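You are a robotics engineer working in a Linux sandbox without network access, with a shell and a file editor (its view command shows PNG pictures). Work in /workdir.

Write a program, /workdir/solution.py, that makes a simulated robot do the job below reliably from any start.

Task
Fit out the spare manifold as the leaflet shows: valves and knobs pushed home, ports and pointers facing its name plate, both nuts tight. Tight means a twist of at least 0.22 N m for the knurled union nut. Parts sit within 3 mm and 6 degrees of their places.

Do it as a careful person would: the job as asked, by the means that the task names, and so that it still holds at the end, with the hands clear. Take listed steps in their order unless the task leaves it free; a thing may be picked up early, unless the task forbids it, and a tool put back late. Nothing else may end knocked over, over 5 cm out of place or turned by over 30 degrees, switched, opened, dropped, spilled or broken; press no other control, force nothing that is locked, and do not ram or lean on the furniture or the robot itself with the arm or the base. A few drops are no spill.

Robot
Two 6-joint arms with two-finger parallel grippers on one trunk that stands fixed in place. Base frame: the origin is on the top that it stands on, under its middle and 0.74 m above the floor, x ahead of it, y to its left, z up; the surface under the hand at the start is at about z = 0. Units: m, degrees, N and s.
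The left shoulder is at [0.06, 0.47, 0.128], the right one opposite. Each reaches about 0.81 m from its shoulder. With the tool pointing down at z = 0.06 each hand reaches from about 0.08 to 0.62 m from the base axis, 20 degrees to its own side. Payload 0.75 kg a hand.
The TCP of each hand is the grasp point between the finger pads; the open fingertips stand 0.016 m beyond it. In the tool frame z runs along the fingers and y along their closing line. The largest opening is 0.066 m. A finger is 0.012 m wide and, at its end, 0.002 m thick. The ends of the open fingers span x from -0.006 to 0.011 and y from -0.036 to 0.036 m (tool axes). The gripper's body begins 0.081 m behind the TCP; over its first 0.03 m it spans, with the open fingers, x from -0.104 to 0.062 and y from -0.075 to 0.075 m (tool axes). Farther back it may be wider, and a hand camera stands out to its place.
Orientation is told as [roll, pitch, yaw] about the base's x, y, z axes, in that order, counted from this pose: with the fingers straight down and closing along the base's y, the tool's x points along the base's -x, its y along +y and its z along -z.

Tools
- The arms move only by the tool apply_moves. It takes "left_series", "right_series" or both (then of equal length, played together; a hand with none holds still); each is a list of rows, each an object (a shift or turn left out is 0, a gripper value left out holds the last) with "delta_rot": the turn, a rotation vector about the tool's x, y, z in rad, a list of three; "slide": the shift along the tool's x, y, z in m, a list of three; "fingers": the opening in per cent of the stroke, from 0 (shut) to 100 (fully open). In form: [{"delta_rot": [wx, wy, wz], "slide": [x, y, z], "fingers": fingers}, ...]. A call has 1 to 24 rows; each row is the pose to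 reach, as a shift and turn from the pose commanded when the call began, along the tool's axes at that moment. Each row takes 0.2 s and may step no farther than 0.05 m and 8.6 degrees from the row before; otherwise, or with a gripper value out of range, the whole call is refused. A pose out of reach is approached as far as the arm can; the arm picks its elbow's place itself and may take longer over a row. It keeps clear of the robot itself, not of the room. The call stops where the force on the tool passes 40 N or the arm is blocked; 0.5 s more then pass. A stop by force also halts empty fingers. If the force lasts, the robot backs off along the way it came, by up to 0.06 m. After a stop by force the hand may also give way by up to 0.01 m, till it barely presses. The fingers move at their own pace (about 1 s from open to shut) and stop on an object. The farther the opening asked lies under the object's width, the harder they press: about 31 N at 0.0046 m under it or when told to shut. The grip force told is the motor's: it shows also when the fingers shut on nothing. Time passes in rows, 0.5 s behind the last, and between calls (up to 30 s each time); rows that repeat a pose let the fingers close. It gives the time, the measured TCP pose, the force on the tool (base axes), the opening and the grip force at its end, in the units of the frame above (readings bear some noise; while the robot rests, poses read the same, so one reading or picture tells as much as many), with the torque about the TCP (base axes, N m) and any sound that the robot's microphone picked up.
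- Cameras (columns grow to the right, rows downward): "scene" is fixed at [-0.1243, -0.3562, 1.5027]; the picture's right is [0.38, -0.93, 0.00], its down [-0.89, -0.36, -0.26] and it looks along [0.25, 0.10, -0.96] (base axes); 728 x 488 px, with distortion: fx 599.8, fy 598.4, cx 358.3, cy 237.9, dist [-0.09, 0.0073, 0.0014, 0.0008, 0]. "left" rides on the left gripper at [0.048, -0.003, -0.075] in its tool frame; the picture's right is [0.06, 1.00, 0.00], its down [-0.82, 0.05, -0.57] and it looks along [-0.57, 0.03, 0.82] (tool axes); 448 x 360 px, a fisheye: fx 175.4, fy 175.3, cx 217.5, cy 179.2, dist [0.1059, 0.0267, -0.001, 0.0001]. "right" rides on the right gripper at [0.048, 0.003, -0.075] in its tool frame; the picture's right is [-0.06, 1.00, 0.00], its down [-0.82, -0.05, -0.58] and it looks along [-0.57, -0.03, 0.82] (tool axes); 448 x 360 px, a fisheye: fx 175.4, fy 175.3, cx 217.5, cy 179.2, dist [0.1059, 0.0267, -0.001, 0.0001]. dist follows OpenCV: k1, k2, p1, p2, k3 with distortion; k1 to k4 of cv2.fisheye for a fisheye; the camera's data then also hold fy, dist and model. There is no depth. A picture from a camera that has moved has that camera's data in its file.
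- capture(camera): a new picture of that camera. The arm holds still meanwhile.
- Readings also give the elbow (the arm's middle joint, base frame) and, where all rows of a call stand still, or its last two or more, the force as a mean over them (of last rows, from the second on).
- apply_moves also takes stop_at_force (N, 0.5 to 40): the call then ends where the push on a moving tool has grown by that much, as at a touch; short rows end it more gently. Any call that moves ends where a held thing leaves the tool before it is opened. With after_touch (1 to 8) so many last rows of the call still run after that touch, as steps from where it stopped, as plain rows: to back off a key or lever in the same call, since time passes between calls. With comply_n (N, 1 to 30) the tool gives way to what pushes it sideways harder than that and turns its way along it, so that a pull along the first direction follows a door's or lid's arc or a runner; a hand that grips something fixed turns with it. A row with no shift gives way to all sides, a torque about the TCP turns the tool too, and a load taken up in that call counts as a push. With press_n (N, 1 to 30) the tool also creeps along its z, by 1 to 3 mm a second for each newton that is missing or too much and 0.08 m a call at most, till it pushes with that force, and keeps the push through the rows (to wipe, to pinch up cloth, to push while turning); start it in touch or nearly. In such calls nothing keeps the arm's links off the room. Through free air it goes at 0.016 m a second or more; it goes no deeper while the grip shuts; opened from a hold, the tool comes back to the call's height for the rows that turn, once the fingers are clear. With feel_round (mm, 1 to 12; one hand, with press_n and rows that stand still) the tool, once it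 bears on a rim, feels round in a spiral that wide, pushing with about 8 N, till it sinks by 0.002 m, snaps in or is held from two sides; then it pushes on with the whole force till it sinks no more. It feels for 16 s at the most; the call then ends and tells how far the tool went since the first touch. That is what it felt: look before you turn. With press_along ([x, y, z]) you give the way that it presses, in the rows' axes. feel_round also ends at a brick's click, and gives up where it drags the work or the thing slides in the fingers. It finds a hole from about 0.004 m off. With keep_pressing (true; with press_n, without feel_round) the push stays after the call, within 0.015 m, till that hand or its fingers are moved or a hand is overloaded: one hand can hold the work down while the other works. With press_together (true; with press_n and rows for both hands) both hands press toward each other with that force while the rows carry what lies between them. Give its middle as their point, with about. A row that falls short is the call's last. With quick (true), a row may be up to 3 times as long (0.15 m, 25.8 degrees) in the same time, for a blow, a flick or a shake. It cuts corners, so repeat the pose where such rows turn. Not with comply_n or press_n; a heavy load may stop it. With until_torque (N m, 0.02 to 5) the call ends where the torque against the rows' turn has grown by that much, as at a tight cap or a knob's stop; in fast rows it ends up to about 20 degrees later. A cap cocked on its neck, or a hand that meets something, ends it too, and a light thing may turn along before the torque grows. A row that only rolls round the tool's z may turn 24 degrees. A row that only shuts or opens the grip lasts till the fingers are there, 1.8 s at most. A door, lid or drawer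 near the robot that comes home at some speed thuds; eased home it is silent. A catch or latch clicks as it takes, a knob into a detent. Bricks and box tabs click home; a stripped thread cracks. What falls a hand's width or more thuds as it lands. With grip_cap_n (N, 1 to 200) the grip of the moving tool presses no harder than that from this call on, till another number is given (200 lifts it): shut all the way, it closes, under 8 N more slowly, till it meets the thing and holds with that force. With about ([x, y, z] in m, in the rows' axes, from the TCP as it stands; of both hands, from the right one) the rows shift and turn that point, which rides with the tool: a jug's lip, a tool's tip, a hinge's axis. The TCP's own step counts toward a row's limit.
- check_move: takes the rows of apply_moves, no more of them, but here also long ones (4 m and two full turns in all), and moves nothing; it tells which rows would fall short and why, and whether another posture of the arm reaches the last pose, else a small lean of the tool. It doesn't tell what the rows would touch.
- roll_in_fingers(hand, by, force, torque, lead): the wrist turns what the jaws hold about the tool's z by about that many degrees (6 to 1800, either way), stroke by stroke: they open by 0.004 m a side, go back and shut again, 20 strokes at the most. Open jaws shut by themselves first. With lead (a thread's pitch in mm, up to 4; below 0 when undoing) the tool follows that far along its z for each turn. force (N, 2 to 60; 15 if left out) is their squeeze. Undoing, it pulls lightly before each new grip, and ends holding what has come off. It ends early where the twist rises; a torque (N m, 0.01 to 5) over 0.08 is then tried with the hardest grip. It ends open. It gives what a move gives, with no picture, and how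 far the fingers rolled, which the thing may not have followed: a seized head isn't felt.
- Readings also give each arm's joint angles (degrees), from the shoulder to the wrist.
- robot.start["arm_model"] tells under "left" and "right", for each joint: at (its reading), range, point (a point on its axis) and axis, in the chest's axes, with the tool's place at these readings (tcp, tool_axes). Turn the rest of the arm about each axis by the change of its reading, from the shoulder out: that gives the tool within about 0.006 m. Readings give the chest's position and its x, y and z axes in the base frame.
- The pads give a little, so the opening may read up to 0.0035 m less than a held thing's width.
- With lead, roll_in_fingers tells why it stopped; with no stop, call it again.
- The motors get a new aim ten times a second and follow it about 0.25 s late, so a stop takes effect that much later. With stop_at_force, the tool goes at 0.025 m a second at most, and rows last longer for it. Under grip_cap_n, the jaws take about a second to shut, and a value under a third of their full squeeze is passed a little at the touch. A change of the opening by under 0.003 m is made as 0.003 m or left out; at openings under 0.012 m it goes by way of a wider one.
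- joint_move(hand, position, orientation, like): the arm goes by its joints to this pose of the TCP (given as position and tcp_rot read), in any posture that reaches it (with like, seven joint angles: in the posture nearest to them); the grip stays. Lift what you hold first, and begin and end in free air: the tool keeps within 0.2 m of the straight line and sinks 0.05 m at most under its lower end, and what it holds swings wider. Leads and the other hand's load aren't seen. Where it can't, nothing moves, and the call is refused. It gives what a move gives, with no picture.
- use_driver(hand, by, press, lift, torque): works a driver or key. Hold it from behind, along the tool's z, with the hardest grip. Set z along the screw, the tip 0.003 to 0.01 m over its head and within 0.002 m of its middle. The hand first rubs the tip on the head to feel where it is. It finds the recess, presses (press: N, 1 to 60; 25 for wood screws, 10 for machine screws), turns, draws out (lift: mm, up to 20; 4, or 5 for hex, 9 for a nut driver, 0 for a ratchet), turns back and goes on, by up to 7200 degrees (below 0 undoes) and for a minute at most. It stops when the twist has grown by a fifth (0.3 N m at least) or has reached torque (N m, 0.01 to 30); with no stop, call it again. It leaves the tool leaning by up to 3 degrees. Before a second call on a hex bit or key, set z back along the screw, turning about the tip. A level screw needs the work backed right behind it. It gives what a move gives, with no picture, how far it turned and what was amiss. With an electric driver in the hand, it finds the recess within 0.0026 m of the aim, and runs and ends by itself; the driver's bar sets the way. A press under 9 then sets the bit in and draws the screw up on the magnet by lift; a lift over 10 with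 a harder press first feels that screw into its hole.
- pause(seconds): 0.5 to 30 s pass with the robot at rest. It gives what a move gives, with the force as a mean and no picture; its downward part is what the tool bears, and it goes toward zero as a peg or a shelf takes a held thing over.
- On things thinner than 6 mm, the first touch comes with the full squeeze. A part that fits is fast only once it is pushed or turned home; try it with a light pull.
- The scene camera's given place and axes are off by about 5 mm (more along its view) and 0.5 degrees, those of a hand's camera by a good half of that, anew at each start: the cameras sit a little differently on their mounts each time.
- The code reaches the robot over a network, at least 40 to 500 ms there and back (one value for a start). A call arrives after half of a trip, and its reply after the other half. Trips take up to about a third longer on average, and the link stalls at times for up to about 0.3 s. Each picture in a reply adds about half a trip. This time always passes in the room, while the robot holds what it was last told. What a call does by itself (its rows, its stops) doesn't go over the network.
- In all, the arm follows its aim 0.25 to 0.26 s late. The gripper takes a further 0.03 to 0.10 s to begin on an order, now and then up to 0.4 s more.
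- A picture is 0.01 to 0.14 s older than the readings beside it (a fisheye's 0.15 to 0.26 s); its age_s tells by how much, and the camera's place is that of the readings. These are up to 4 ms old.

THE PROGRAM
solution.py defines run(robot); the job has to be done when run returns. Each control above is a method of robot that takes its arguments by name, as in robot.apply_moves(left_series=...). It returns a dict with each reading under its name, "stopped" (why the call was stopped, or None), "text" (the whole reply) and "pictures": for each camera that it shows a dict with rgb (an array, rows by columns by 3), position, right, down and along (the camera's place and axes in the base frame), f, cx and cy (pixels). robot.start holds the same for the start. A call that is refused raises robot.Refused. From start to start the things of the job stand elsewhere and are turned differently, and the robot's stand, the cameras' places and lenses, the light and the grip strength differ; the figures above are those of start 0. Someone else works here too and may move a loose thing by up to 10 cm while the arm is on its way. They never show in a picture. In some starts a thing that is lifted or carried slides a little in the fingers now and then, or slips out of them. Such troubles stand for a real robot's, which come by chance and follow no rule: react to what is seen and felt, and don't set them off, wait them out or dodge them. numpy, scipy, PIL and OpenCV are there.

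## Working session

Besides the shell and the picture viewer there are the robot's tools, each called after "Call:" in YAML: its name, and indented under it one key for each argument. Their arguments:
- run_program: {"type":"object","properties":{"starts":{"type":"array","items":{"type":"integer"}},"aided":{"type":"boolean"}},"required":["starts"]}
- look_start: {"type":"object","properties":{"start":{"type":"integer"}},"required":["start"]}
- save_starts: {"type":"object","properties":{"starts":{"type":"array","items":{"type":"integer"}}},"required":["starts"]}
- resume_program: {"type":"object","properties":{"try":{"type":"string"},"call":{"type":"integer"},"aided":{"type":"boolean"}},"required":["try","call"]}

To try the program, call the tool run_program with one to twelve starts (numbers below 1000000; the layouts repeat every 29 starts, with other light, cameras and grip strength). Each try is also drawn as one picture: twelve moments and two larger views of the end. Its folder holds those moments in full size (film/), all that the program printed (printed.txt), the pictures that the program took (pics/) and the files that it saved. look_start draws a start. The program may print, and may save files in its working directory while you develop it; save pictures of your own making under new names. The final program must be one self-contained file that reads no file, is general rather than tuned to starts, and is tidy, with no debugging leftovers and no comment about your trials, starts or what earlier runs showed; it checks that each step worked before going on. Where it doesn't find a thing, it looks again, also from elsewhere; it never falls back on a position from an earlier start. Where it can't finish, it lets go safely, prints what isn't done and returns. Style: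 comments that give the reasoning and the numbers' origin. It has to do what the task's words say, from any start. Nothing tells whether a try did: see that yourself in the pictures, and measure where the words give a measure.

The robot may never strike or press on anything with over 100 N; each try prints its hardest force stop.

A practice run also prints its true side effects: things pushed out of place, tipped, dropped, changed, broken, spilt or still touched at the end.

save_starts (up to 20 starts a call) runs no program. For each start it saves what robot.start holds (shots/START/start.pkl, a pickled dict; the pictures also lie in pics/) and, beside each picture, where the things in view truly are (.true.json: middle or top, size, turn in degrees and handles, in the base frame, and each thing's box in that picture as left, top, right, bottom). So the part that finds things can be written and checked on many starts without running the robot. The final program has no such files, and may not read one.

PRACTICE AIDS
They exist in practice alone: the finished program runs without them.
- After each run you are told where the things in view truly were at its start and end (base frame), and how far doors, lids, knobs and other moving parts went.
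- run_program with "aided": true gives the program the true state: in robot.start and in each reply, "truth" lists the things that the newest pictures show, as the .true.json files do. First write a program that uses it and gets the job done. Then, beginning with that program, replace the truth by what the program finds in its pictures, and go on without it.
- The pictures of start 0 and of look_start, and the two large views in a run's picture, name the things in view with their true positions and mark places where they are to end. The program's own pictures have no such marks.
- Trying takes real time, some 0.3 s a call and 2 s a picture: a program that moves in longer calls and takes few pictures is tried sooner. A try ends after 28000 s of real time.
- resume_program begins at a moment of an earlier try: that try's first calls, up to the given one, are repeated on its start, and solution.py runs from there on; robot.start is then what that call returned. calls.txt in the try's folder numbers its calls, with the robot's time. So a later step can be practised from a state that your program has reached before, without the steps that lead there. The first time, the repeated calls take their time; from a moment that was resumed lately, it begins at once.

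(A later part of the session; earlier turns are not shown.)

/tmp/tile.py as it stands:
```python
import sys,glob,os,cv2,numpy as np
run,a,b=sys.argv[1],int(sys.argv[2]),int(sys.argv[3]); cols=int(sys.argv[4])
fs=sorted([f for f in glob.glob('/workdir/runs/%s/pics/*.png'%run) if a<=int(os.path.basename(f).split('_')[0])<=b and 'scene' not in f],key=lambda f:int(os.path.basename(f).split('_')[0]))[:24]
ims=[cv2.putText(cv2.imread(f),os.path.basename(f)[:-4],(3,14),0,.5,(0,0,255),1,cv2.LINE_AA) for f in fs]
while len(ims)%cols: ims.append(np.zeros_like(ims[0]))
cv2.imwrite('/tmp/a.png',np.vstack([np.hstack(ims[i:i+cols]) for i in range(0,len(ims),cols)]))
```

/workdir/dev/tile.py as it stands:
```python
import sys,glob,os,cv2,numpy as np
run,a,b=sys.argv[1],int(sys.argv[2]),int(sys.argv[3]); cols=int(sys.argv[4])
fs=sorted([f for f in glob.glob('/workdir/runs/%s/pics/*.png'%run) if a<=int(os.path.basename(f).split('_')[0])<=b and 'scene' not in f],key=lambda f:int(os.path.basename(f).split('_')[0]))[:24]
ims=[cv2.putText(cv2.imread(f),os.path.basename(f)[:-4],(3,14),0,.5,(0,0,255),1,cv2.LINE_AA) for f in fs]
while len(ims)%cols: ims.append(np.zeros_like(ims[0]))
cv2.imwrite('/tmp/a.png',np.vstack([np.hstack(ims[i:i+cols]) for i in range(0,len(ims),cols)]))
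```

```bash
cd /workdir; cat src/d_view.py; ls dev | tr '\n' ' '
```

```text
# ---------------------------------------------------------------------------------------------
# Pictures, and fitting a shape's edges to them.
# ---------------------------------------------------------------------------------------------

class View:
    """One picture with its lens. pose is the camera's: x right, y down, z along the view."""

    def __init__(self, picture):
        self.rgb = picture['rgb']
        u, _, v = np.linalg.svd(np.array([picture['right'], picture['down'], picture['along']], float).T)
        self.pose = pose(u @ v, picture['position'])
        self.focal = np.array([picture['f'], picture['fy']], np.float32)
        self.centre = np.array([picture['cx'], picture['cy']], np.float32)
        self.dist = [float(k) for k in picture['dist']]
        self.fisheye = picture['model'] == 'fisheye'
        self.arms = []                                           # the arms as they stood in it
        self.clear = np.zeros(self.rgb.shape[:2], np.uint8)      # 1 where the room can be seen
        self.clear[3:-3, 3:-3] = 1
        if self.fisheye:                                         # black beyond 228 px from the middle
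            rows, columns = np.indices(self.clear.shape)
            self.clear[np.hypot(columns - self.centre[0], rows - self.centre[1]) > 218] = 0

    @property
    def eye(self):
        return self.pose[:3, 3]

    def pixels(self, X):
        """Where points given in the camera's axes show."""
        x, y, z, k = X[..., 0], X[..., 1], X[..., 2], self.dist
        if self.fisheye:
            r = np.maximum(np.sqrt(x * x + y * y), 1e-9)
            t = np.arctan2(r, z)
            s = t * t
            scale = t * (1 + s * (k[0] + s * (k[1] + s * (k[2] + s * k[3])))) / r
            a, b = x * scale, y * scale
        else:
            x, y = x / z, y / z
            s = x * x + y * y
            scale = 1 + s * (k[0] + s * (k[1] + s * k[4]))
            a = x * scale + 2 * k[2] * x * y + k[3] * (s + 2 * x * x)
            b = y * scale + 2 * k[3] * x * y + k[2] * (s + 2 * y * y)
        return np.stack([a, b], -1) * self.focal + self.centre

    def project(self, points):
        return self.pixels(apply(inv(self.pose), points))

    def rays(self, uv):
        """The directions, in the room, in which these pixels look."""
        m = (np.asarray(uv, float) - self.centre) / self.focal
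        if self.fisheye:
            r = np.maximum(norm(m), 1e-9)[..., None]
            t = np.linspace(0, 1.5, 300)
            t = np.interp(r, t * np.polyval([*self.dist[3::-1], 1], t * t), t)
            X = np.concatenate([m / r * np.sin(t), np.cos(t)], -1)
        else:
            X = np.concatenate([m, np.ones_like(m[..., :1])], -1)
            for _ in range(6):
                X[..., :2] += m - (self.pixels(X) - self.centre) / self.focal
        return unit(X) @ self.pose[:3, :3].T

    def shows(self, uv):
        return sample(self.clear, uv, cv2.INTER_NEAREST) > 0

    @functools.lru_cache(maxsize=6)
    def slopes(self):
        """The slopes of the light across and down, and the gain that turns them into grey levels.
        The lens blurs light, not grey levels, so only the squared picture is steepest at an edge's true place."""
        light = cv2.GaussianBlur(np.square(self.rgb, dtype=np.float32), (0, 0), 0.6)
        gain = 0.5 / np.sqrt(light @ np.full(3, 1 / 3, np.float32) + 100)
        return cv2.Scharr(light, -1, 1, 0, scale=1 / 32), cv2.Scharr(light, -1, 0, 1, scale=1 / 32), gain

    def tones(self):
        """Logarithms of red over green, blue over green and brightness, counted from the grey bench."""
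        r, g, b = cv2.split(np.log(cv2.GaussianBlur(self.rgb.astype(np.float32), (0, 0), 0.5) + 6))
        bright = (self.clear > 0) & (g >= np.percentile(g[self.clear > 0][::7], 40))
        # The colour casts stay within these bounds; the blue board and the green table don't.
        grey = bright & (abs(b - r) < 0.27) & (r + b - 2 * g > -0.2)
        return [tone - np.median(tone[grey if grey.any() else bright][::7]) for tone in (r - g, b - g, g)]

    def paints(self):
        """For each paint and pixel, how well the two agree (0 to 255); steel has no colour of its own."""
        red, blue, light = self.tones()
        is_red = ramp(red, 0.15, 0.35) * ramp(blue + 1.3 * red, -0.2, 0)
        is_blue = ramp(blue - red, 0.55, 0.75)
        # Lit cream is brighter than the bench. In glare its green is cut off at 255, which makes it paler, and then its blue.
        glare, white = (ramp(self.rgb[..., channel].astype(np.float32), 242, 252) for channel in (1, 2))
        is_cream = ramp(0.05 * glare - blue, 0.06, 0.13) * ramp(blue, -0.7, -0.5) * ramp(red, -0.1, -0.04) * (1 - white)
        enclosed = cv2.morphologyEx(np.maximum(is_cream, is_red), cv2.MORPH_CLOSE, np.ones((31, 31)))      # px; a near knob's head
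        is_cream = np.maximum(is_cream, glare * enclosed) * (1 - is_red)
        is_dark = ramp(-light, 0.7, 1.1) * ramp(abs(blue - red), 0.35, 0.2)
        layers = [is_dark, is_red, is_blue, is_cream]
        return (255 * np.array([1 - np.max(layers, 0), *layers])).astype(np.uint8)

    def paint_at(self, paint, uv):
        return sample(self.paints[paint], uv) / np.float32(255)


def sample(image, uv, how=cv2.INTER_LINEAR):
    """The image's values at an array of pixel places of any shape; 0 outside."""
    flat = np.asarray(uv, np.float32).reshape(-1, 2)
    padded = np.zeros((len(flat) // 256 + 1, 256, 2), np.float32)
    padded.reshape(-1, 2)[:len(flat)] = flat.clip(-9, 9999)
    values = cv2.remap(image, padded, None, how).reshape(-1, *image.shape[2:])
    return values[:len(flat)].reshape(np.shape(uv)[:-1] + image.shape[2:])


class Edges:
    """The edges of a thing that a view should show, and the image edges near each."""

    def __init__(self, view, thing, others=(), gap=2.0):
        self.view, self.to_camera = view, inv(view.pose) @ thing.pose
        P, tangents, outward, paint = thing.shape.edges(inv(self.to_camera)[:3, 3])
        uv, in_room = view.pixels(apply(self.to_camera, P)), apply(thing.pose, P)
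        keep = np.flatnonzero(view.shows(uv))
        keep = keep[~hidden([thing], view.eye, in_room[keep], -0.25 * MM)]
        keep = keep[np.unique(np.floor(uv[keep] / gap) @ [1, 4096], return_index=True)[1]]
        keep = keep[~hidden([*others, *view.arms], view.eye, in_room[keep], 1.2 * MM)]
        self.points, self.paint, self.uv = P[keep], paint[keep].astype(int), uv[keep]
        self.outline = np.any(outward[keep] != 0, 1)
        # How each point's pixel moves with the point, along the thing's three axes.
        moved = view.pixels(apply(self.to_camera, self.points[:, None] + 1e-5 * np.eye(3)))
        motion = (moved - self.uv[:, None]) / 1e-5
        self.normals = unit(np.einsum('ni,nij->nj', tangents[keep], motion))[:, ::-1] * [1, -1]
        across = np.einsum('nij,nj->ni', motion, self.normals)
        side = np.where(np.sum(across * outward[keep], 1) < 0, -1, 1)[:, None]
        self.normals *= side
        self.jacobian = np.c_[across, np.cross(self.points, across)] * side    # px across the edge for a unit step

    def search(self, reach, count=4):
        """The strongest image edges within reach across each edge: offsets (px) and strengths (0 to 1)."""
        offsets = np.arange(-reach - 0.5, reach + 0.75, 0.5)
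        uv = self.uv[:, None] + offsets[:, None] * self.normals[:, None]
        gx, gy, gain = (sample(image, uv, cv2.INTER_CUBIC) for image in self.view.slopes())
        across = np.sum((gx * self.normals[:, :1, None] + gy * self.normals[:, 1:, None]) ** 2, -1) / 3
        aligned = across / (np.sum(gx * gx + gy * gy, -1) / 3 + 1e-6)
        g = np.sqrt(across)
        before, here, after = g[:, :-2], g[:, 1:-1], g[:, 2:]
        # Grain makes slopes of 1 to 2 grey levels a pixel; from 10 on an edge counts nearly in full.
        contrast = (here * gain[:, 1:-1]) ** 2
        strength = contrast / (contrast + 5.0 ** 2) * aligned[:, 1:-1] ** 3
        strength *= (here >= before) & (here > after) & self.view.shows(uv[:, 1:-1])
        places = offsets[1:-1] + 0.25 * (before - after) / np.minimum(before - 2 * here + after, -1e-6)
        best = np.argsort(-strength, 1)[:, :count]
        strength = np.take_along_axis(strength, best, 1)
        return np.where(strength > 0, np.take_along_axis(places, best, 1), 0), strength

    def by_colour(self, offsets):
        """Rates image edges: a painted part's outline has that paint inside, and less of it outside."""
        weights = np.ones(offsets.shape)
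        for paint in set(self.paint[self.outline]) - {STEEL}:
            these = self.outline & (self.paint == paint)
            uv, normals = self.uv[these, None], self.normals[these, None]
            inside, outside = (self.view.paint_at(paint, uv + (offsets[these, :, None] + px) * normals) for px in (-1.7, 2.2))
            weights[these] = 0.1 + 0.9 * ramp(inside - outside, 0, 0.4)
        return weights


EDGE_NOISE = 1.2   # px; some 0.3 px at each point, but neighbours err alike


def fit(views, thing, stiffness, reaches=(8, 4, 2), others=(), prior=None):
    """A copy of the thing, moved till its edges lie on those of the pictures.

    stiffness is the information matrix of the pose prior (the thing's if left out), in its own axes.
    The copy tells the count of its edge points, the share of them that found an edge, and the pictures' information matrix.
    """
    prior = thing.pose if prior is None else prior
    thing = thing.at(thing.pose)
    for reach in reaches:
        thing.count, thing.share, thing.information, gathered = 0, 0.0, np.zeros((6, 6)), []
        for view in views:
            edges = Edges(view, thing, others, gap=2.0 if reach < 5 else 3.0)
            if len(edges.points) >= 8:
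                offsets, strength = edges.search(reach)
                if thing.kind in SHAPES:
                    strength *= edges.by_colour(offsets)
                gathered.append((edges.jacobian, offsets, strength))
        if not gathered:
            break
        J, offsets, strength = (np.concatenate(arrays) for arrays in zip(*gathered))
        pull, step = stiffness @ step_between(thing.pose, prior), np.zeros(6)
        # Each point is drawn to the image edges near it, within a window that narrows as the pose settles.
        for sigma in np.geomspace(reach / 2, max(0.5, reach / 5), 8):
            likely = strength * np.exp(-0.5 * ((offsets - (J @ step)[:, None]) / sigma) ** 2)
            total = likely.sum(1)
            found, sure = (likely * offsets).sum(1) / (total + 1e-12), total / (total + 0.12)
            weight = sure / max(EDGE_NOISE, sigma) ** 2
            thing.information = J.T @ (J * weight[:, None])
            step = np.linalg.solve(thing.information + stiffness, J.T @ (weight * found) + pull)
        thing.pose, thing.count, thing.share = nudged(thing.pose, step), len(sure), sure.mean()
    return thing


@functools.lru_cache(maxsize=3)
def edge_maps(view):
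    """For eight directions, how near each pixel is to an edge across that direction."""
    gx, gy, gain = view.slopes()
    xx, xy, yy = ((a * b) @ np.full(3, 1 / 3, np.float32) * gain ** 2 for a, b in ((gx, gx), (gx, gy), (gy, gy)))
    maps = []
    for phi in np.arange(8) * np.pi / 8:
        c, s = np.float32(np.cos(phi)), np.float32(np.sin(phi))
        across = c * c * xx + 2 * c * s * xy + s * s * yy
        strength = across / (across + 6.0 ** 2) * np.square(np.square(across / (xx + yy + 1e-6))) * view.clear
        maps.append(cv2.GaussianBlur(cv2.dilate(strength, np.ones((3, 3))), (0, 0), 2))
    return np.array(maps)


def sweep(views, thing, pivot, spread, others=(), count=3000):
    """Copies of the thing worth fitting, best first: it is tried at random steps of that spread in the axes of pivot."""
    prepared = []
    for view in views:
        edges = Edges(view, thing, others, gap=7.0)
        bins = np.round(heading(edges.normals) * 8 / np.pi).astype(int) % 8
        # Long parallel edges would outvote the few that fix the place along them.
        weight = (np.bincount(bins, minlength=8)[bins] + 10.0) ** -0.5
        prepared.append((view, apply(inv(pivot) @ thing.pose, edges.points), bins, weight, edge_maps(view)))

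    def rate(steps):
        poses = pose(about(2, steps[:, 5]) @ about(1, steps[:, 4]) @ about(0, steps[:, 3]), steps[:, :3])
        score = 0
        for view, points, bins, weight, maps in prepared:
            T = (inv(view.pose) @ pivot @ poses).astype(np.float32)
            uv = view.pixels(points.astype(np.float32) @ T[:, :3, :3].transpose(0, 2, 1) + T[:, None, :3, 3])
            uv = np.round(uv.clip(0, np.float32(maps.shape[:0:-1]) - 1)).astype(int)
            score = score + maps[bins, uv[..., 1], uv[..., 0]] @ weight
        return score, poses

    random = np.random.default_rng(0)
    steps = random.normal(size=(count, 6)) * spread
    steps = steps[np.argsort(-np.concatenate([rate(some)[0] for some in np.array_split(steps, count // 500)]))[:8]]
    for scale in (0.25, 0.12, 0.06):
        tries = steps[:, None] + random.normal(size=(len(steps), 60, 6)) * spread * scale
        tries[:, 0] = steps
        steps = tries[np.arange(len(steps)), rate(tries.reshape(-1, 6))[0].reshape(len(steps), -1).argmax(1)]
    scores, poses = rate(steps)
    return [thing.at(pivot @ T @ inv(pivot) @ thing.pose) for T in poses[np.argsort(-scores)]]


def best_of(fitted):
    return max(fitted, key=lambda thing: thing.share)


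def loosely(thing, mm, degrees):
    """The information matrix for a thing whose middle and turn are known so well in the room's axes."""
    return known_to(mm, degrees, shift(*-thing.middle) @ thing.pose)
ba.py ba_finger.py ba_man.py ba_part.py base.py both.sh build.py calls.py cam.py d.sh harvest.py harvest2.py held.py kerr.py kerr2.py kin.py lag.py lastlook.py lib.py man.pkl mk.sh mkcache.py mont.py ortho.py pic.py poses.pkl press.py rp.py shots.py snap.py sub.py summ.py t1.py t2.py t20.py t21.py t22.py t23.py t24.py t25.py t26.py t27.py t3.py t30.py t31.py t32.py t33.py t34.py t35.py t36.py t37.py t38.py t39.py t4.py t40.py t41.py t42.py t43.py t44.py t45.py t46.py t47.py t48.py t49.py t5.py t50.py t51.py t52.py t53.py t54.py t55.py t56.py t57.py t58.py t59.py t6.py t60.py t7.py t70.py t71.py t72.py t73.py t74.py t75.py t76.py t77.py t78.py t79.py t8.py t80.py t81.py t82.py t83.py t84.py t85.py t86.py t87.py t88.py t89.py tile.py tr.sh tri.py v.py x1.py x2.py x3.py x4.py x5.py x6.py x7.py x8.py x9.py x_dbg.py x_exp.py x_fault.py x_fault2.py x_lean.py x_log.py x_only.py x_probe.py x_stand.py 
```

```bash
cd /workdir; cat dev/base.py dev/rp.py 2>/dev/null | head -80; cat dev/harvest2.py | head -60; cat dev/x_log.py; cat dev/mk.sh; cat dev/t72.py; ls /workdir; ls cache* 2>/dev/null | head
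```

```text
import numpy as np, cv2, time, pickle
from scipy.spatial.transform import Rotation as Rot
R0=np.diag([-1.,1,-1])
def rpy2R(a): return Rot.from_euler('xyz',a,degrees=True).as_matrix()@R0
def R2rpy(R): return Rot.from_matrix(R@R0).as_euler('xyz',degrees=True)
def rv(R): return Rot.from_matrix(R).as_rotvec()
def Rv(v): return Rot.from_rotvec(v).as_matrix()
class Bot:
    def __init__(s,robot):
        s.r=robot; s.last=robot.start; s.log=[]
    def pose(s,h): return np.array(s.last[h+'_position']),rpy2R(s.last[h+'_tcp_rot'])
    def call(s,name,**kw):
        t0=time.time()
        r=getattr(s.r,name)(**kw)
        if 'left_position' in r: s.last=r
        s.log.append((name,kw,r,time.time()-t0))
        return r
    def go(s,h,p,R,fingers=None,step=0.03,ang=7.,**kw):
        p0,Rm=s.pose(h)
        d=Rm.T@(np.array(p)-p0); w=rv(Rm.T@R)
        n=int(max(1,np.ceil(np.linalg.norm(d)/step),np.ceil(np.degrees(np.linalg.norm(w))/ang)))
        if n>24:
            f=23/n
            s.go(h,p0+(np.array(p)-p0)*f,Rm@Rv(w*f),fingers,step,ang,**kw)
            return s.go(h,p,R,fingers,step,ang,**kw)
        rows=[dict(slide=list(d*(i+1)/n),delta_rot=list(w*(i+1)/n)) for i in range(n)]
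        if fingers is not None:
            for r in rows: r['fingers']=fingers
        return s.call('apply_moves',**{h+'_series':rows},**kw)
    def save(s,name='log.pkl'):
        pickle.dump([('start',{},s.r.start,0)]+s.log,open(name,'wb'))
"""rp(run): the run's own solution as a module, with a Replay robot"""
import sys,importlib.util; sys.path.insert(0,'/workdir/dev')
import lib
def rp(run):
    spec=importlib.util.spec_from_file_location('S','/workdir/runs/%s/solution.py'%run); S=importlib.util.module_from_spec(spec); spec.loader.exec_module(S)
    S._D.write=False; S._D.troubles=99; S._D.until=1e9
    return S,lib.Replay('/workdir/runs/'+run)
def go(S,r):
    try: S._run(S.Logged(r))
    except lib.End as e: print('end',e)
"""stores every in-hand look of a run: cache/held/RUN.pkl"""
from snap import *
import pickle,cv2,os,sys
def one(run):
    S,r=rp(run); out=[]; G=dict(carry=0,sunk=0); ML=S._ML
    T=S.take
    def take(*a): G['carry']+=1; G['sunk']=0; return T(*a)
    S.take=take; K=S.sink
    def sink(*a): G['sunk']+=1; return K(*a)
    S.sink=sink
    def ml(room,arm,**k):
        before=arm.load.pose.copy(); L=room.look; got=[]
        room.look=lambda a:got.append(L(a)) or got[-1]
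        try: res=ML(room,arm,**k)
        finally: room.look=L
        v=got[0]; p=arm.load.at(arm.tool@arm.load.pose); c=[t for t in S._D.truth if S._NAMES.get(t['name'])==p.kind]
        t=dict(min(c,key=lambda t:S.norm(np.array(t['centre'])-(.28,S._D.y,0)-p.middle))) if c and S._D.y is not None else None
        if t: t['at']=np.array(t['centre'])-(.28,S._D.y,0)
        sh=lambda t:(t.kind,t.pose,None if t.kind in S.SHAPES or t.kind=='manifold' else (t.shape.cones,t.shape.marks,getattr(t.shape,'boxes',None)))
        out.append(dict(G,n=S._D.n,kind=p.kind,rgb=cv2.imencode('.png',v.rgb)[1],clear=cv2.imencode('.png',v.clear)[1],lens=(v.focal,v.centre,v.dist),cam=v.pose.copy(),tool=arm.tool,width=arm.width,
                        grasp={k:np.array(arm.grasp[k]) for k in('pose','band','width')},before=before,after=arm.load.pose.copy(),things=[(t.kind,t.pose.copy()) for t in room.parts],truth=t))
        return res
    S._ML=ml
    try: go(S,r)
    except Exception as e: print(run,'error',repr(e))
    pickle.dump(out,open('/workdir/cache/held/%s.pkl'%run,'wb')); print(run,len(out),flush=True)
os.makedirs('/workdir/cache/held',exist_ok=True)
if not os.path.exists('/workdir/cache/held/%s.pkl'%sys.argv[1]): one(sys.argv[1])
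import pickle, time, resource
np.set_printoptions(precision=2, suppress=True, linewidth=200)
SU = spread_of(1, 1)
class Logged:
    def __init__(s, r):
        s.r = r; s.start = r.start; s.Refused = r.Refused; s.f = open('log.pkl', 'wb'); s.n = 0; pickle.dump(('start', {}, r.start), s.f)
    def __getattr__(s, n):
        def f(**k):
            r = getattr(s.r, n)(**k); s.n += 1; pickle.dump((n, k, r), s.f); s.f.flush(); return r
        return f
def usage(): return 'cpu %.0f s, %d MB' % (time.process_time(), resource.getrusage(resource.RUSAGE_SELF).ru_maxrss // 1024)
#!/bin/bash
cd /workdir && python dev/build.py dev/x_dbg.py && sed -i 's/troubles=7; until=2300/troubles=14; until=2800/' solution.py && python -c "import ast;ast.parse(open('solution.py').read())"
"""python t72.py kinds variantfile [pattern]: errors after each look"""
from held import *
if sys.argv[2]!='-': exec(open(sys.argv[2]).read())
R=[];t0=time.process_time()
for run,E in carries(sys.argv[1].split(','),sys.argv[3] if len(sys.argv)>3 else '*'):
    if not E[0]['truth'] or '035_start165' in run: continue
    out=[]
    for e,room,arm,v in stage(E):
        b=arm.load.pose
        try: ok=measure_load(room,arm,*([0] if e is E[0] else []))
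        except Trouble: break
        d,t=error(e,arm.load.pose); out.append((norm(d),abs(t),ok,arm.load.pose is not b)); R.append(out[-1])
    if any(d>3 or t>5 or not ok for d,t,ok,_ in out): print(run,E[0]['n'],E[0]['kind'],'lean %.0f'%lean(E[0]),' | '.join('%.1f %.0f%s%s'%(d,t,'' if ok else ' NOK','*'*new) for d,t,ok,new in out),flush=True)
R=np.array(R,float); print(len(R),'looks; >3mm',(R[:,0]>3).sum(),'>5deg',(R[:,1]>5).sum(),'median',np.nanmedian(R[:,:2],0),'p90',np.nanpercentile(R[:,:2],90,axis=0),'time %.0f'%(time.process_time()-t0))
cache
dev
old
pics
runs
shots
solution.py
src
start0
0.pkl
1.pkl
10.pkl
11.pkl
12.pkl
13.pkl
14.pkl
15.pkl
16.pkl
17.pkl
```

```bash
cd /workdir; python dev/tile.py 044_start417 703 835 5; python -c "
import cv2; im=cv2.imread('/tmp/a.png'); im=cv2.resize(im,None,fx=0.75,fy=0.75,interpolation=cv2.INTER_AREA); cv2.imwrite('/tmp/a.png',im)"
```

```text
(no output)
```

View /tmp/a.png

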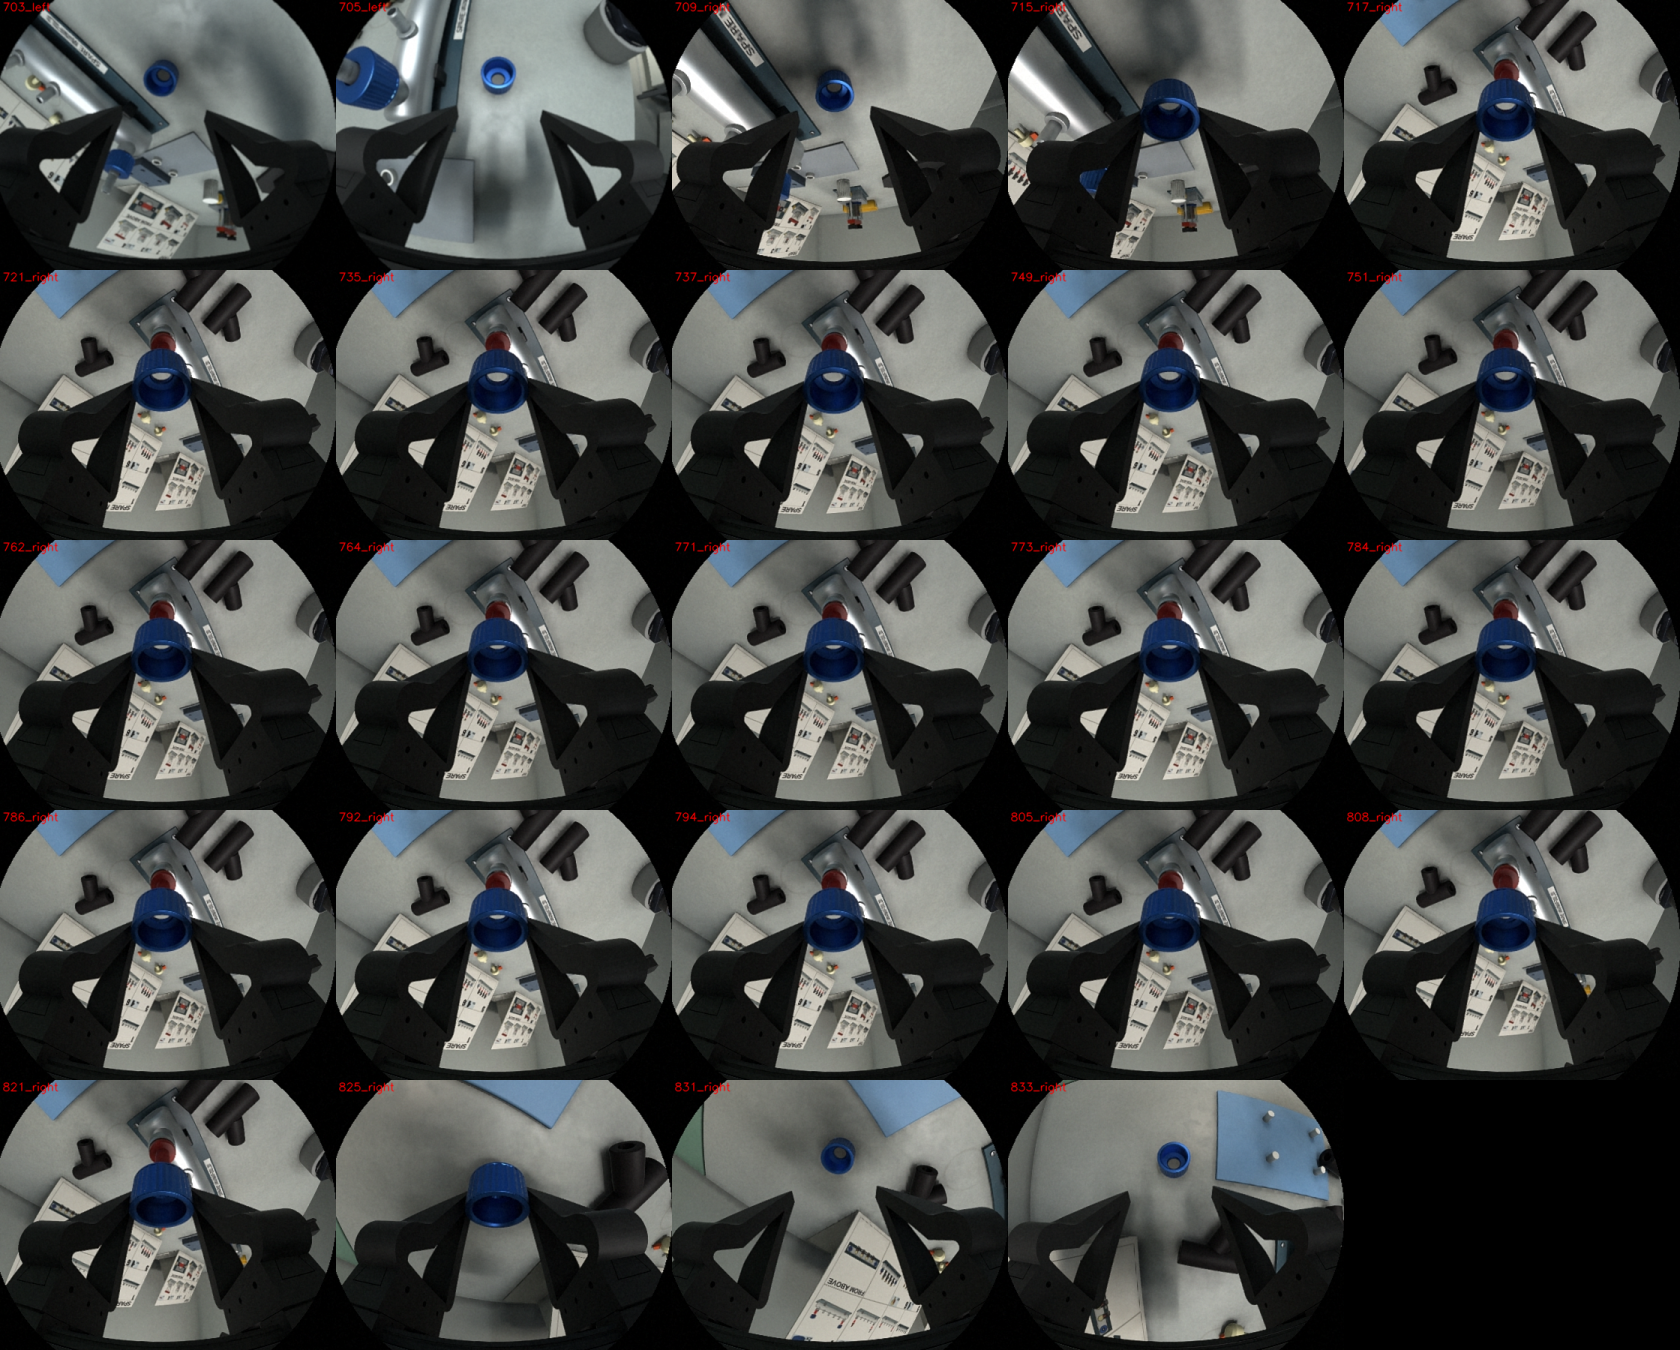

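```bash
cd /workdir; cat src/b_shape.py | sed -n 1,175p; python dev/tile.py 044_start417 1 200 6; python -c "
import cv2; im=cv2.imread('/tmp/a.png'); im=cv2.resize(im,None,fx=0.62,fy=0.62,interpolation=cv2.INTER_AREA); cv2.imwrite('/tmp/a.png',im)"
```

```text
# ---------------------------------------------------------------------------------------------
# Shapes: unions of cone frusta and boxes, which can tell their visible edges and what they hide.
# ---------------------------------------------------------------------------------------------

STEEL, DARK, RED, BLUE, CREAM = range(5)   # paints


class Shape:
    """Built from sizes in mm; everything it returns is in m, in the shape's own axes."""

    def __init__(self, spacing=1.0):
        self.spacing = spacing
        self.cones = np.zeros((0, 17))     # rotation (9), origin (3), r0, z0, r1, z1, paint
        self.boxes = np.zeros((0, 7))      # middle (3), half sizes (3), paint
        self.marks = np.zeros((0, 13))     # fixed edge points: place, tangent, two face normals, paint

    def _mark(self, points, tangents, normal_a, normal_b, paint):
        columns = np.broadcast_arrays(points * MM, tangents, normal_a, normal_b)
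        self.marks = np.vstack([self.marks, np.c_[np.hstack(columns), np.full(len(points), paint)]])
        return self

    def circle(self, r, z, at=(0, 0, 0), R=np.eye(3), normals=((0, 1), (0, 1)), paint=STEEL):
        """A round edge; normals are those of its two faces as (outward, upward)."""
        n = max(8, int(2 * np.pi * r / self.spacing))
        phi = np.arange(n) * 2 * np.pi / n
        out = np.c_[np.cos(phi), np.sin(phi), np.zeros(n)] @ R.T
        faces = [a * out + b * R[:, 2] for a, b in normals]
        return self._mark(at + r * out + z * R[:, 2], np.cross(R[:, 2], out), *faces, paint)

    def line(self, a, b, normal_a=EZ, normal_b=EZ, paint=STEEL):
        a, b = np.array(a, float), np.array(b, float)
        n = max(2, int(norm(b - a) / self.spacing))
        return self._mark(a + (np.arange(n)[:, None] + 0.5) / n * (b - a), unit(b - a), normal_a, normal_b, paint)

    def rectangle(self, low, high, z):
        corners = [(low[0], low[1], z), (high[0], low[1], z), (high[0], high[1], z), (low[0], high[1], z)]
        for a, b in zip(corners, corners[1:] + corners[:1]):
            self.line(a, b)
        return self

    def lathe(self, profile, at=(0, 0, 0), R=np.eye(3), paint=STEEL):
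        """A turned body about z from (radius, height) corners, listed from the bottom up."""
        corners = np.array([(0, profile[0][1]), *profile, (0, profile[-1][1])], float)
        normals = unit(np.diff(corners, axis=0)[:, ::-1] * [1, -1])
        for i, (r, z) in enumerate(corners[1:-1]):
            self.circle(r, z, at, R, normals[i:i + 2], paint)
        for a, b in zip(corners, corners[1:]):
            if b[1] > a[1]:
                self.cones = np.vstack([self.cones, np.r_[R.ravel(), np.r_[at, a, b] * MM, paint]])
        return self

    def rod(self, a, b, r):
        return self.lathe([(r, 0), (r, norm(b - a))], a, swing(EZ, unit(b - a)))

    def bulk(self, low, high, paint=STEEL):
        """A box that takes up room but shows no edges."""
        self.boxes = np.vstack([self.boxes, np.r_[np.add(low, high) / 2 * MM, np.subtract(high, low) / 2 * MM, paint]])
        return self

    def box(self, low, high, paint=STEEL):
        middle, half = np.add(low, high) / 2, np.subtract(high, low) / 2
        for along, u, v in ((EX, EY, EZ), (EY, EZ, EX), (EZ, EX, EY)):
            for su, sv in itertools.product((1, -1), repeat=2):
                c = middle + (su * u + sv * v) * half
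                self.line(c - along * half, c + along * half, su * u, sv * v, paint)
        return self.bulk(low, high, paint)

    def _frusta(self):
        return self.cones[:, :9].reshape(-1, 3, 3), self.cones[:, 9:12], *self.cones[:, 12:].T

    def _outlines(self, eye):
        """Points on the lines along which the frusta turn away from the eye."""
        R, origin, r0, z0, r1, z1, paint = self._frusta()
        e = np.einsum('mij,mi->mj', R, eye - origin)
        slope = (r1 - r0) / (z1 - z0)
        cosine = (r0 + slope * (e[:, 2] - z0)) / np.maximum(np.hypot(e[:, 0], e[:, 1]), 1e-9)
        counts = np.where(abs(cosine) < 0.98, np.round((z1 - z0) / (self.spacing * MM)), 0).astype(int)
        m = np.repeat(np.arange(len(counts)), counts)
        part = (np.arange(len(m)) - (np.cumsum(counts) - counts)[m] + 0.5) / counts[m]
        m, part, side = np.r_[m, m], np.r_[part, part], np.repeat([1, -1], len(m))
        phi = heading(e[m]) + side * np.arccos(cosine[m])
        out, up = np.cos(phi)[:, None] * R[m, :, 0] + np.sin(phi)[:, None] * R[m, :, 1], R[m, :, 2]
        rise, k = (part * (z1 - z0)[m])[:, None], slope[m, None]
        points = origin[m] + (r0[m, None] + k * rise) * out + (z0[m, None] + rise) * up
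        return points, unit(up + k * out), unit(out - k * up), paint[m]

    def edges(self, eye):
        """Edge points that face the eye: places, tangents, outward normals (0 at creases), paints."""
        P, a, b = self.marks[:, :3], self.marks[:, 6:9], self.marks[:, 9:12]
        sight = unit(eye - P)
        fa, fb = np.sum(a * sight, 1), np.sum(b * sight, 1)
        outline = fa * fb < 0
        # A blunt crease, or one on a dark thing, shows too little contrast to be of use.
        crisp = (np.sum(a * b, 1) < 0.65) & (self.marks[:, 12] != DARK)
        keep = (np.maximum(fa, fb) > 0) & (outline | crisp | np.all(a == b, 1))
        paint = np.where(np.maximum(fa, fb) < 0.4, STEEL, self.marks[:, 12])       # at a grazing angle any paint shines like steel
        fixed = P[keep], self.marks[keep, 3:6], ((a + b) * outline[:, None])[keep], paint[keep]
        return [np.concatenate(pair) for pair in zip(fixed, self._outlines(eye))]

    def depths(self, eye, directions, grow=0.0):
        """How far along each ray it enters each frustum and box, grown by that much; inf for a miss."""
        R, origin, r0, z0, r1, z1, _ = self._frusta()
        ex, ey, ez = np.einsum('mij,mi->jm', R, eye - origin)
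        dx, dy, dz = (directions @ R[:, :, i].T for i in range(3))
        dz = np.where(abs(dz) < 1e-9, 1e-9, dz)
        ta, tb = (z0 - max(grow, 0) - ez) / dz, (z1 + max(grow, 0) - ez) / dz
        near, away = np.maximum(np.minimum(ta, tb), 0), np.maximum(ta, tb)
        slope = (r1 - r0) / (z1 - z0)
        radius, widening = r0 + grow + slope * (ez - z0), slope * dz
        # Inside the endless cone, a t^2 + 2 b t + c is negative.
        a, b = dx * dx + dy * dy - widening ** 2, dx * ex + dy * ey - radius * widening
        c = ex * ex + ey * ey - radius ** 2
        root = b * b - a * c
        side = np.where(root > 0, c / (np.sqrt(abs(root)) - b + 1e-15), -1)
        entry = np.where((a * near + 2 * b) * near + c < 0, near, side)
        found = [np.where((near <= entry) & (entry < away), entry, np.inf)]
        safe = np.where(abs(directions) < 1e-9, 1e-9, directions)
        for box in self.boxes:
            middle, half = (box[:3] - eye) / safe, (box[3:6] + grow) / abs(safe)
            entry = np.maximum((middle - half).max(1), 0)
            found.append(np.where(entry < (middle + half).min(1), entry, np.inf))
        return np.column_stack(found)

    def paints_seen(self, eye, directions):
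        """The paint that each ray meets first; -1 for a miss."""
        depths = self.depths(eye, directions)
        paints = np.r_[self.cones[:, -1], self.boxes[:, -1]].astype(int)
        return np.where(np.isfinite(depths.min(1)), paints[depths.argmin(1)], -1)

    def distances(self, points):
        """How far each point lies outside each frustum and box (below 0: inside)."""
        R, origin, r0, z0, r1, z1, _ = self._frusta()
        x, y, z = (points @ R[:, :, i].T - np.sum(origin * R[:, :, i], 1) for i in range(3))
        out, up, dr, dz = np.sqrt(x * x + y * y) - r0, z - z0, r1 - r0, z1 - z0
        along = np.clip((out * dr + up * dz) / (dr * dr + dz * dz), 0, 1)
        aside, past = out - along * dr, np.maximum(-up, up - dz)
        to_side, to_end = aside ** 2 + (up - along * dz) ** 2, np.maximum(out - dr * (2 * up > dz), 0) ** 2 + past ** 2
        found = [np.sqrt(np.minimum(to_side, to_end)) * np.where((aside < 0) & (past < 0), -1, 1)]
        for box in self.boxes:
            beyond = abs(points - box[:3]) - box[3:6]
            found.append(norm(np.maximum(beyond, 0)) + np.minimum(beyond.max(1), 0))
        return np.column_stack(found)

    def bounds(self):
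        """The middle and the half sizes of a box round the shape."""
        middles, halves = self.boxes[:, :3], self.boxes[:, 3:6]
        points = np.vstack([self.marks[:, :3], middles - halves, middles + halves])
        return (points.min(0) + points.max(0)) / 2, np.ptp(points, axis=0) / 2

    def skin(self):
        """Points spread over the shape's surface, some 7 mm apart, each with its paint."""
        found = []
        for R, origin, r0, z0, r1, z1, paint in zip(*self._frusta()):
            for part in np.linspace(0, 1, int((z1 - z0) / (9 * MM)) + 2):
                r, z = r0 + part * (r1 - r0), z0 + part * (z1 - z0)
                found += [(*(origin + R @ (r * np.cos(phi), r * np.sin(phi), z)), paint) for phi in np.arange(12) * 30 * DEG]
        for box in self.boxes:
            found += [(*(box[:3] + box[3:6] * signs), box[6]) for signs in itertools.product((-1, 0, 1), repeat=3)]
        found = np.array(found)
        found = found[self.distances(found[:, :3]).min(1) > -0.5 * MM]
        return found[np.unique(np.round(found[:, :3] / (4 * MM)), axis=0, return_index=True)[1]]


class Squashed(Shape):
    """A shape as it looks when pressed to that share of its width, along a direction through a point."""

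    def __init__(self, shape, point, direction, share):
        vars(self).update(vars(shape))
        A = np.eye(3) - (1 - share) * np.outer(direction, direction)
        self.press = pose(A, point - A @ point)
        self.undo = np.linalg.inv(self.press)

    def edges(self, eye):
```

View /tmp/a.png

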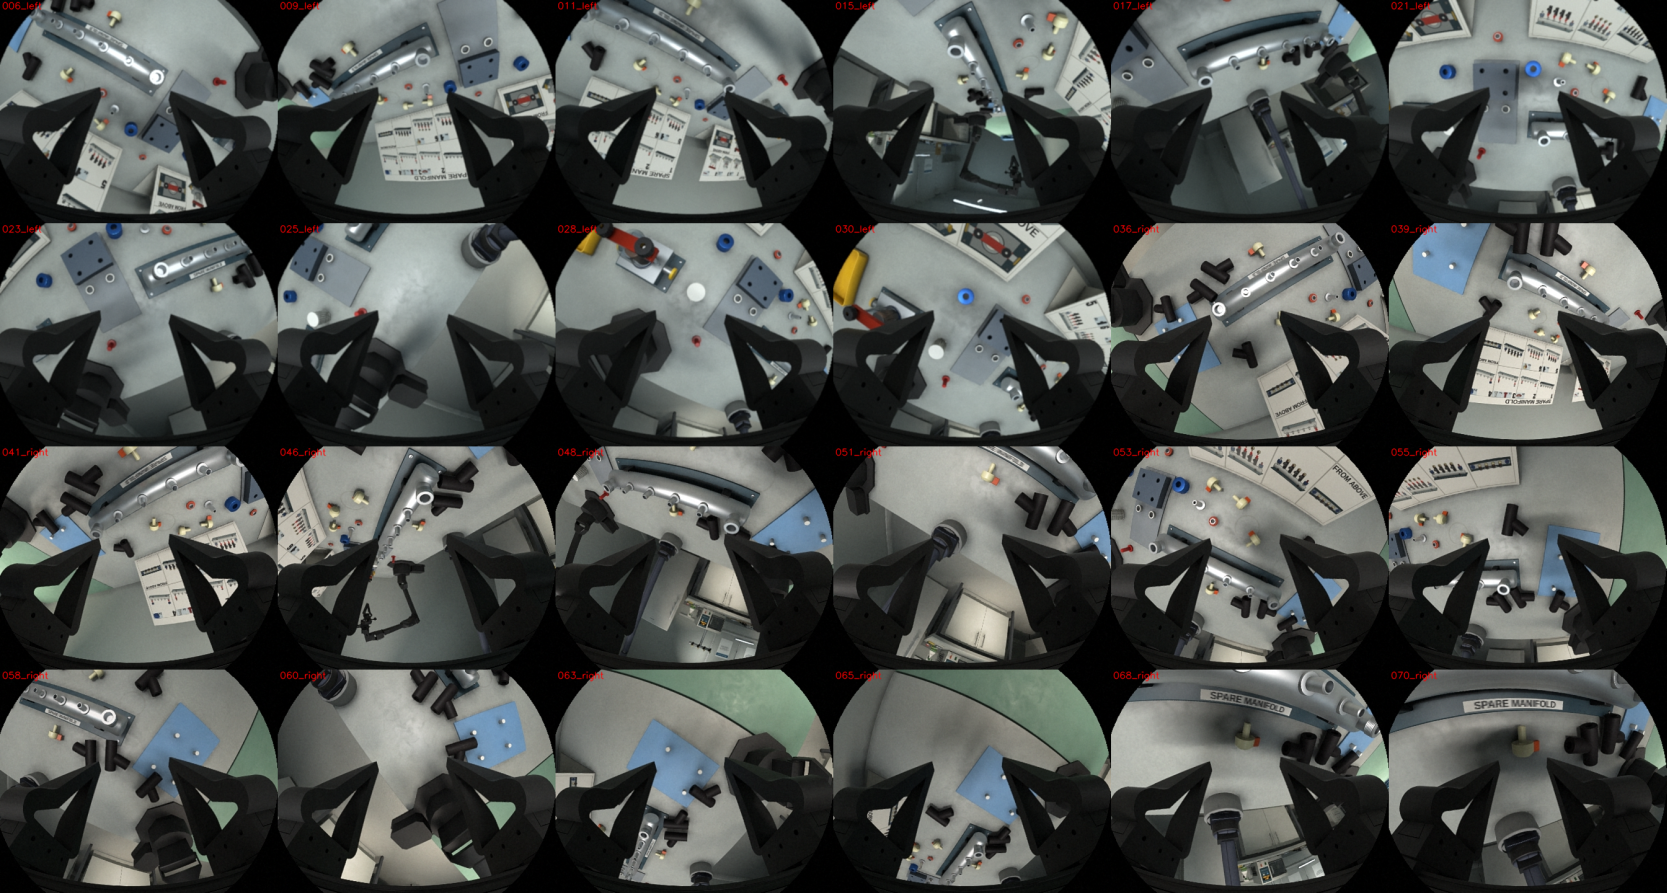

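```bash
cd /workdir; python - <<'E'
import cv2,numpy as np,glob
d='runs/044_start417/pics/'
fs=['183_left','188_left','190_left','193_left','202_left','204_left','207_left','209_left']
ims=[cv2.putText(cv2.imread(d+f+'.png'),f,(3,14),0,.5,(0,0,255),1) for f in fs]
top=np.vstack([np.hstack(ims[:4]),np.hstack(ims[4:])])
z=[]
for f,(x,y) in (('204_left',(185,47)),('209_left',(217,105)),('213_left',(218,125)),('218_left',(220,150))):
    im=cv2.imread(d+f+'.png'); r=45 if f[:3]!='218' else 56
    z.append(cv2.resize(im[y-r:y+r,x-r:x+r],(448,448),interpolation=cv2.INTER_CUBIC))
cv2.imwrite('/tmp/a.png',np.vstack([top,np.hstack(z)]))
E
cat runs/044_start417/pics/218_left.json; grep -l "nut slipped" runs/*/printed.txt
```

```text
{"position": [0.4831, 0.4018, 0.1447], "right": [0.9958, 0.0902, -0.0094], "down": [0.0779, -0.7986, 0.5968], "along": [0.0463, -0.5951, -0.8023], "f": 175.4, "cx": 217.5, "cy": 179.2, "fy": 175.3, "dist": [0.1059, 0.0267, -0.001, 0.0001], "model": "fisheye", "age_s": 0.22}runs/042_start408/printed.txt
runs/044_start417/printed.txt
```

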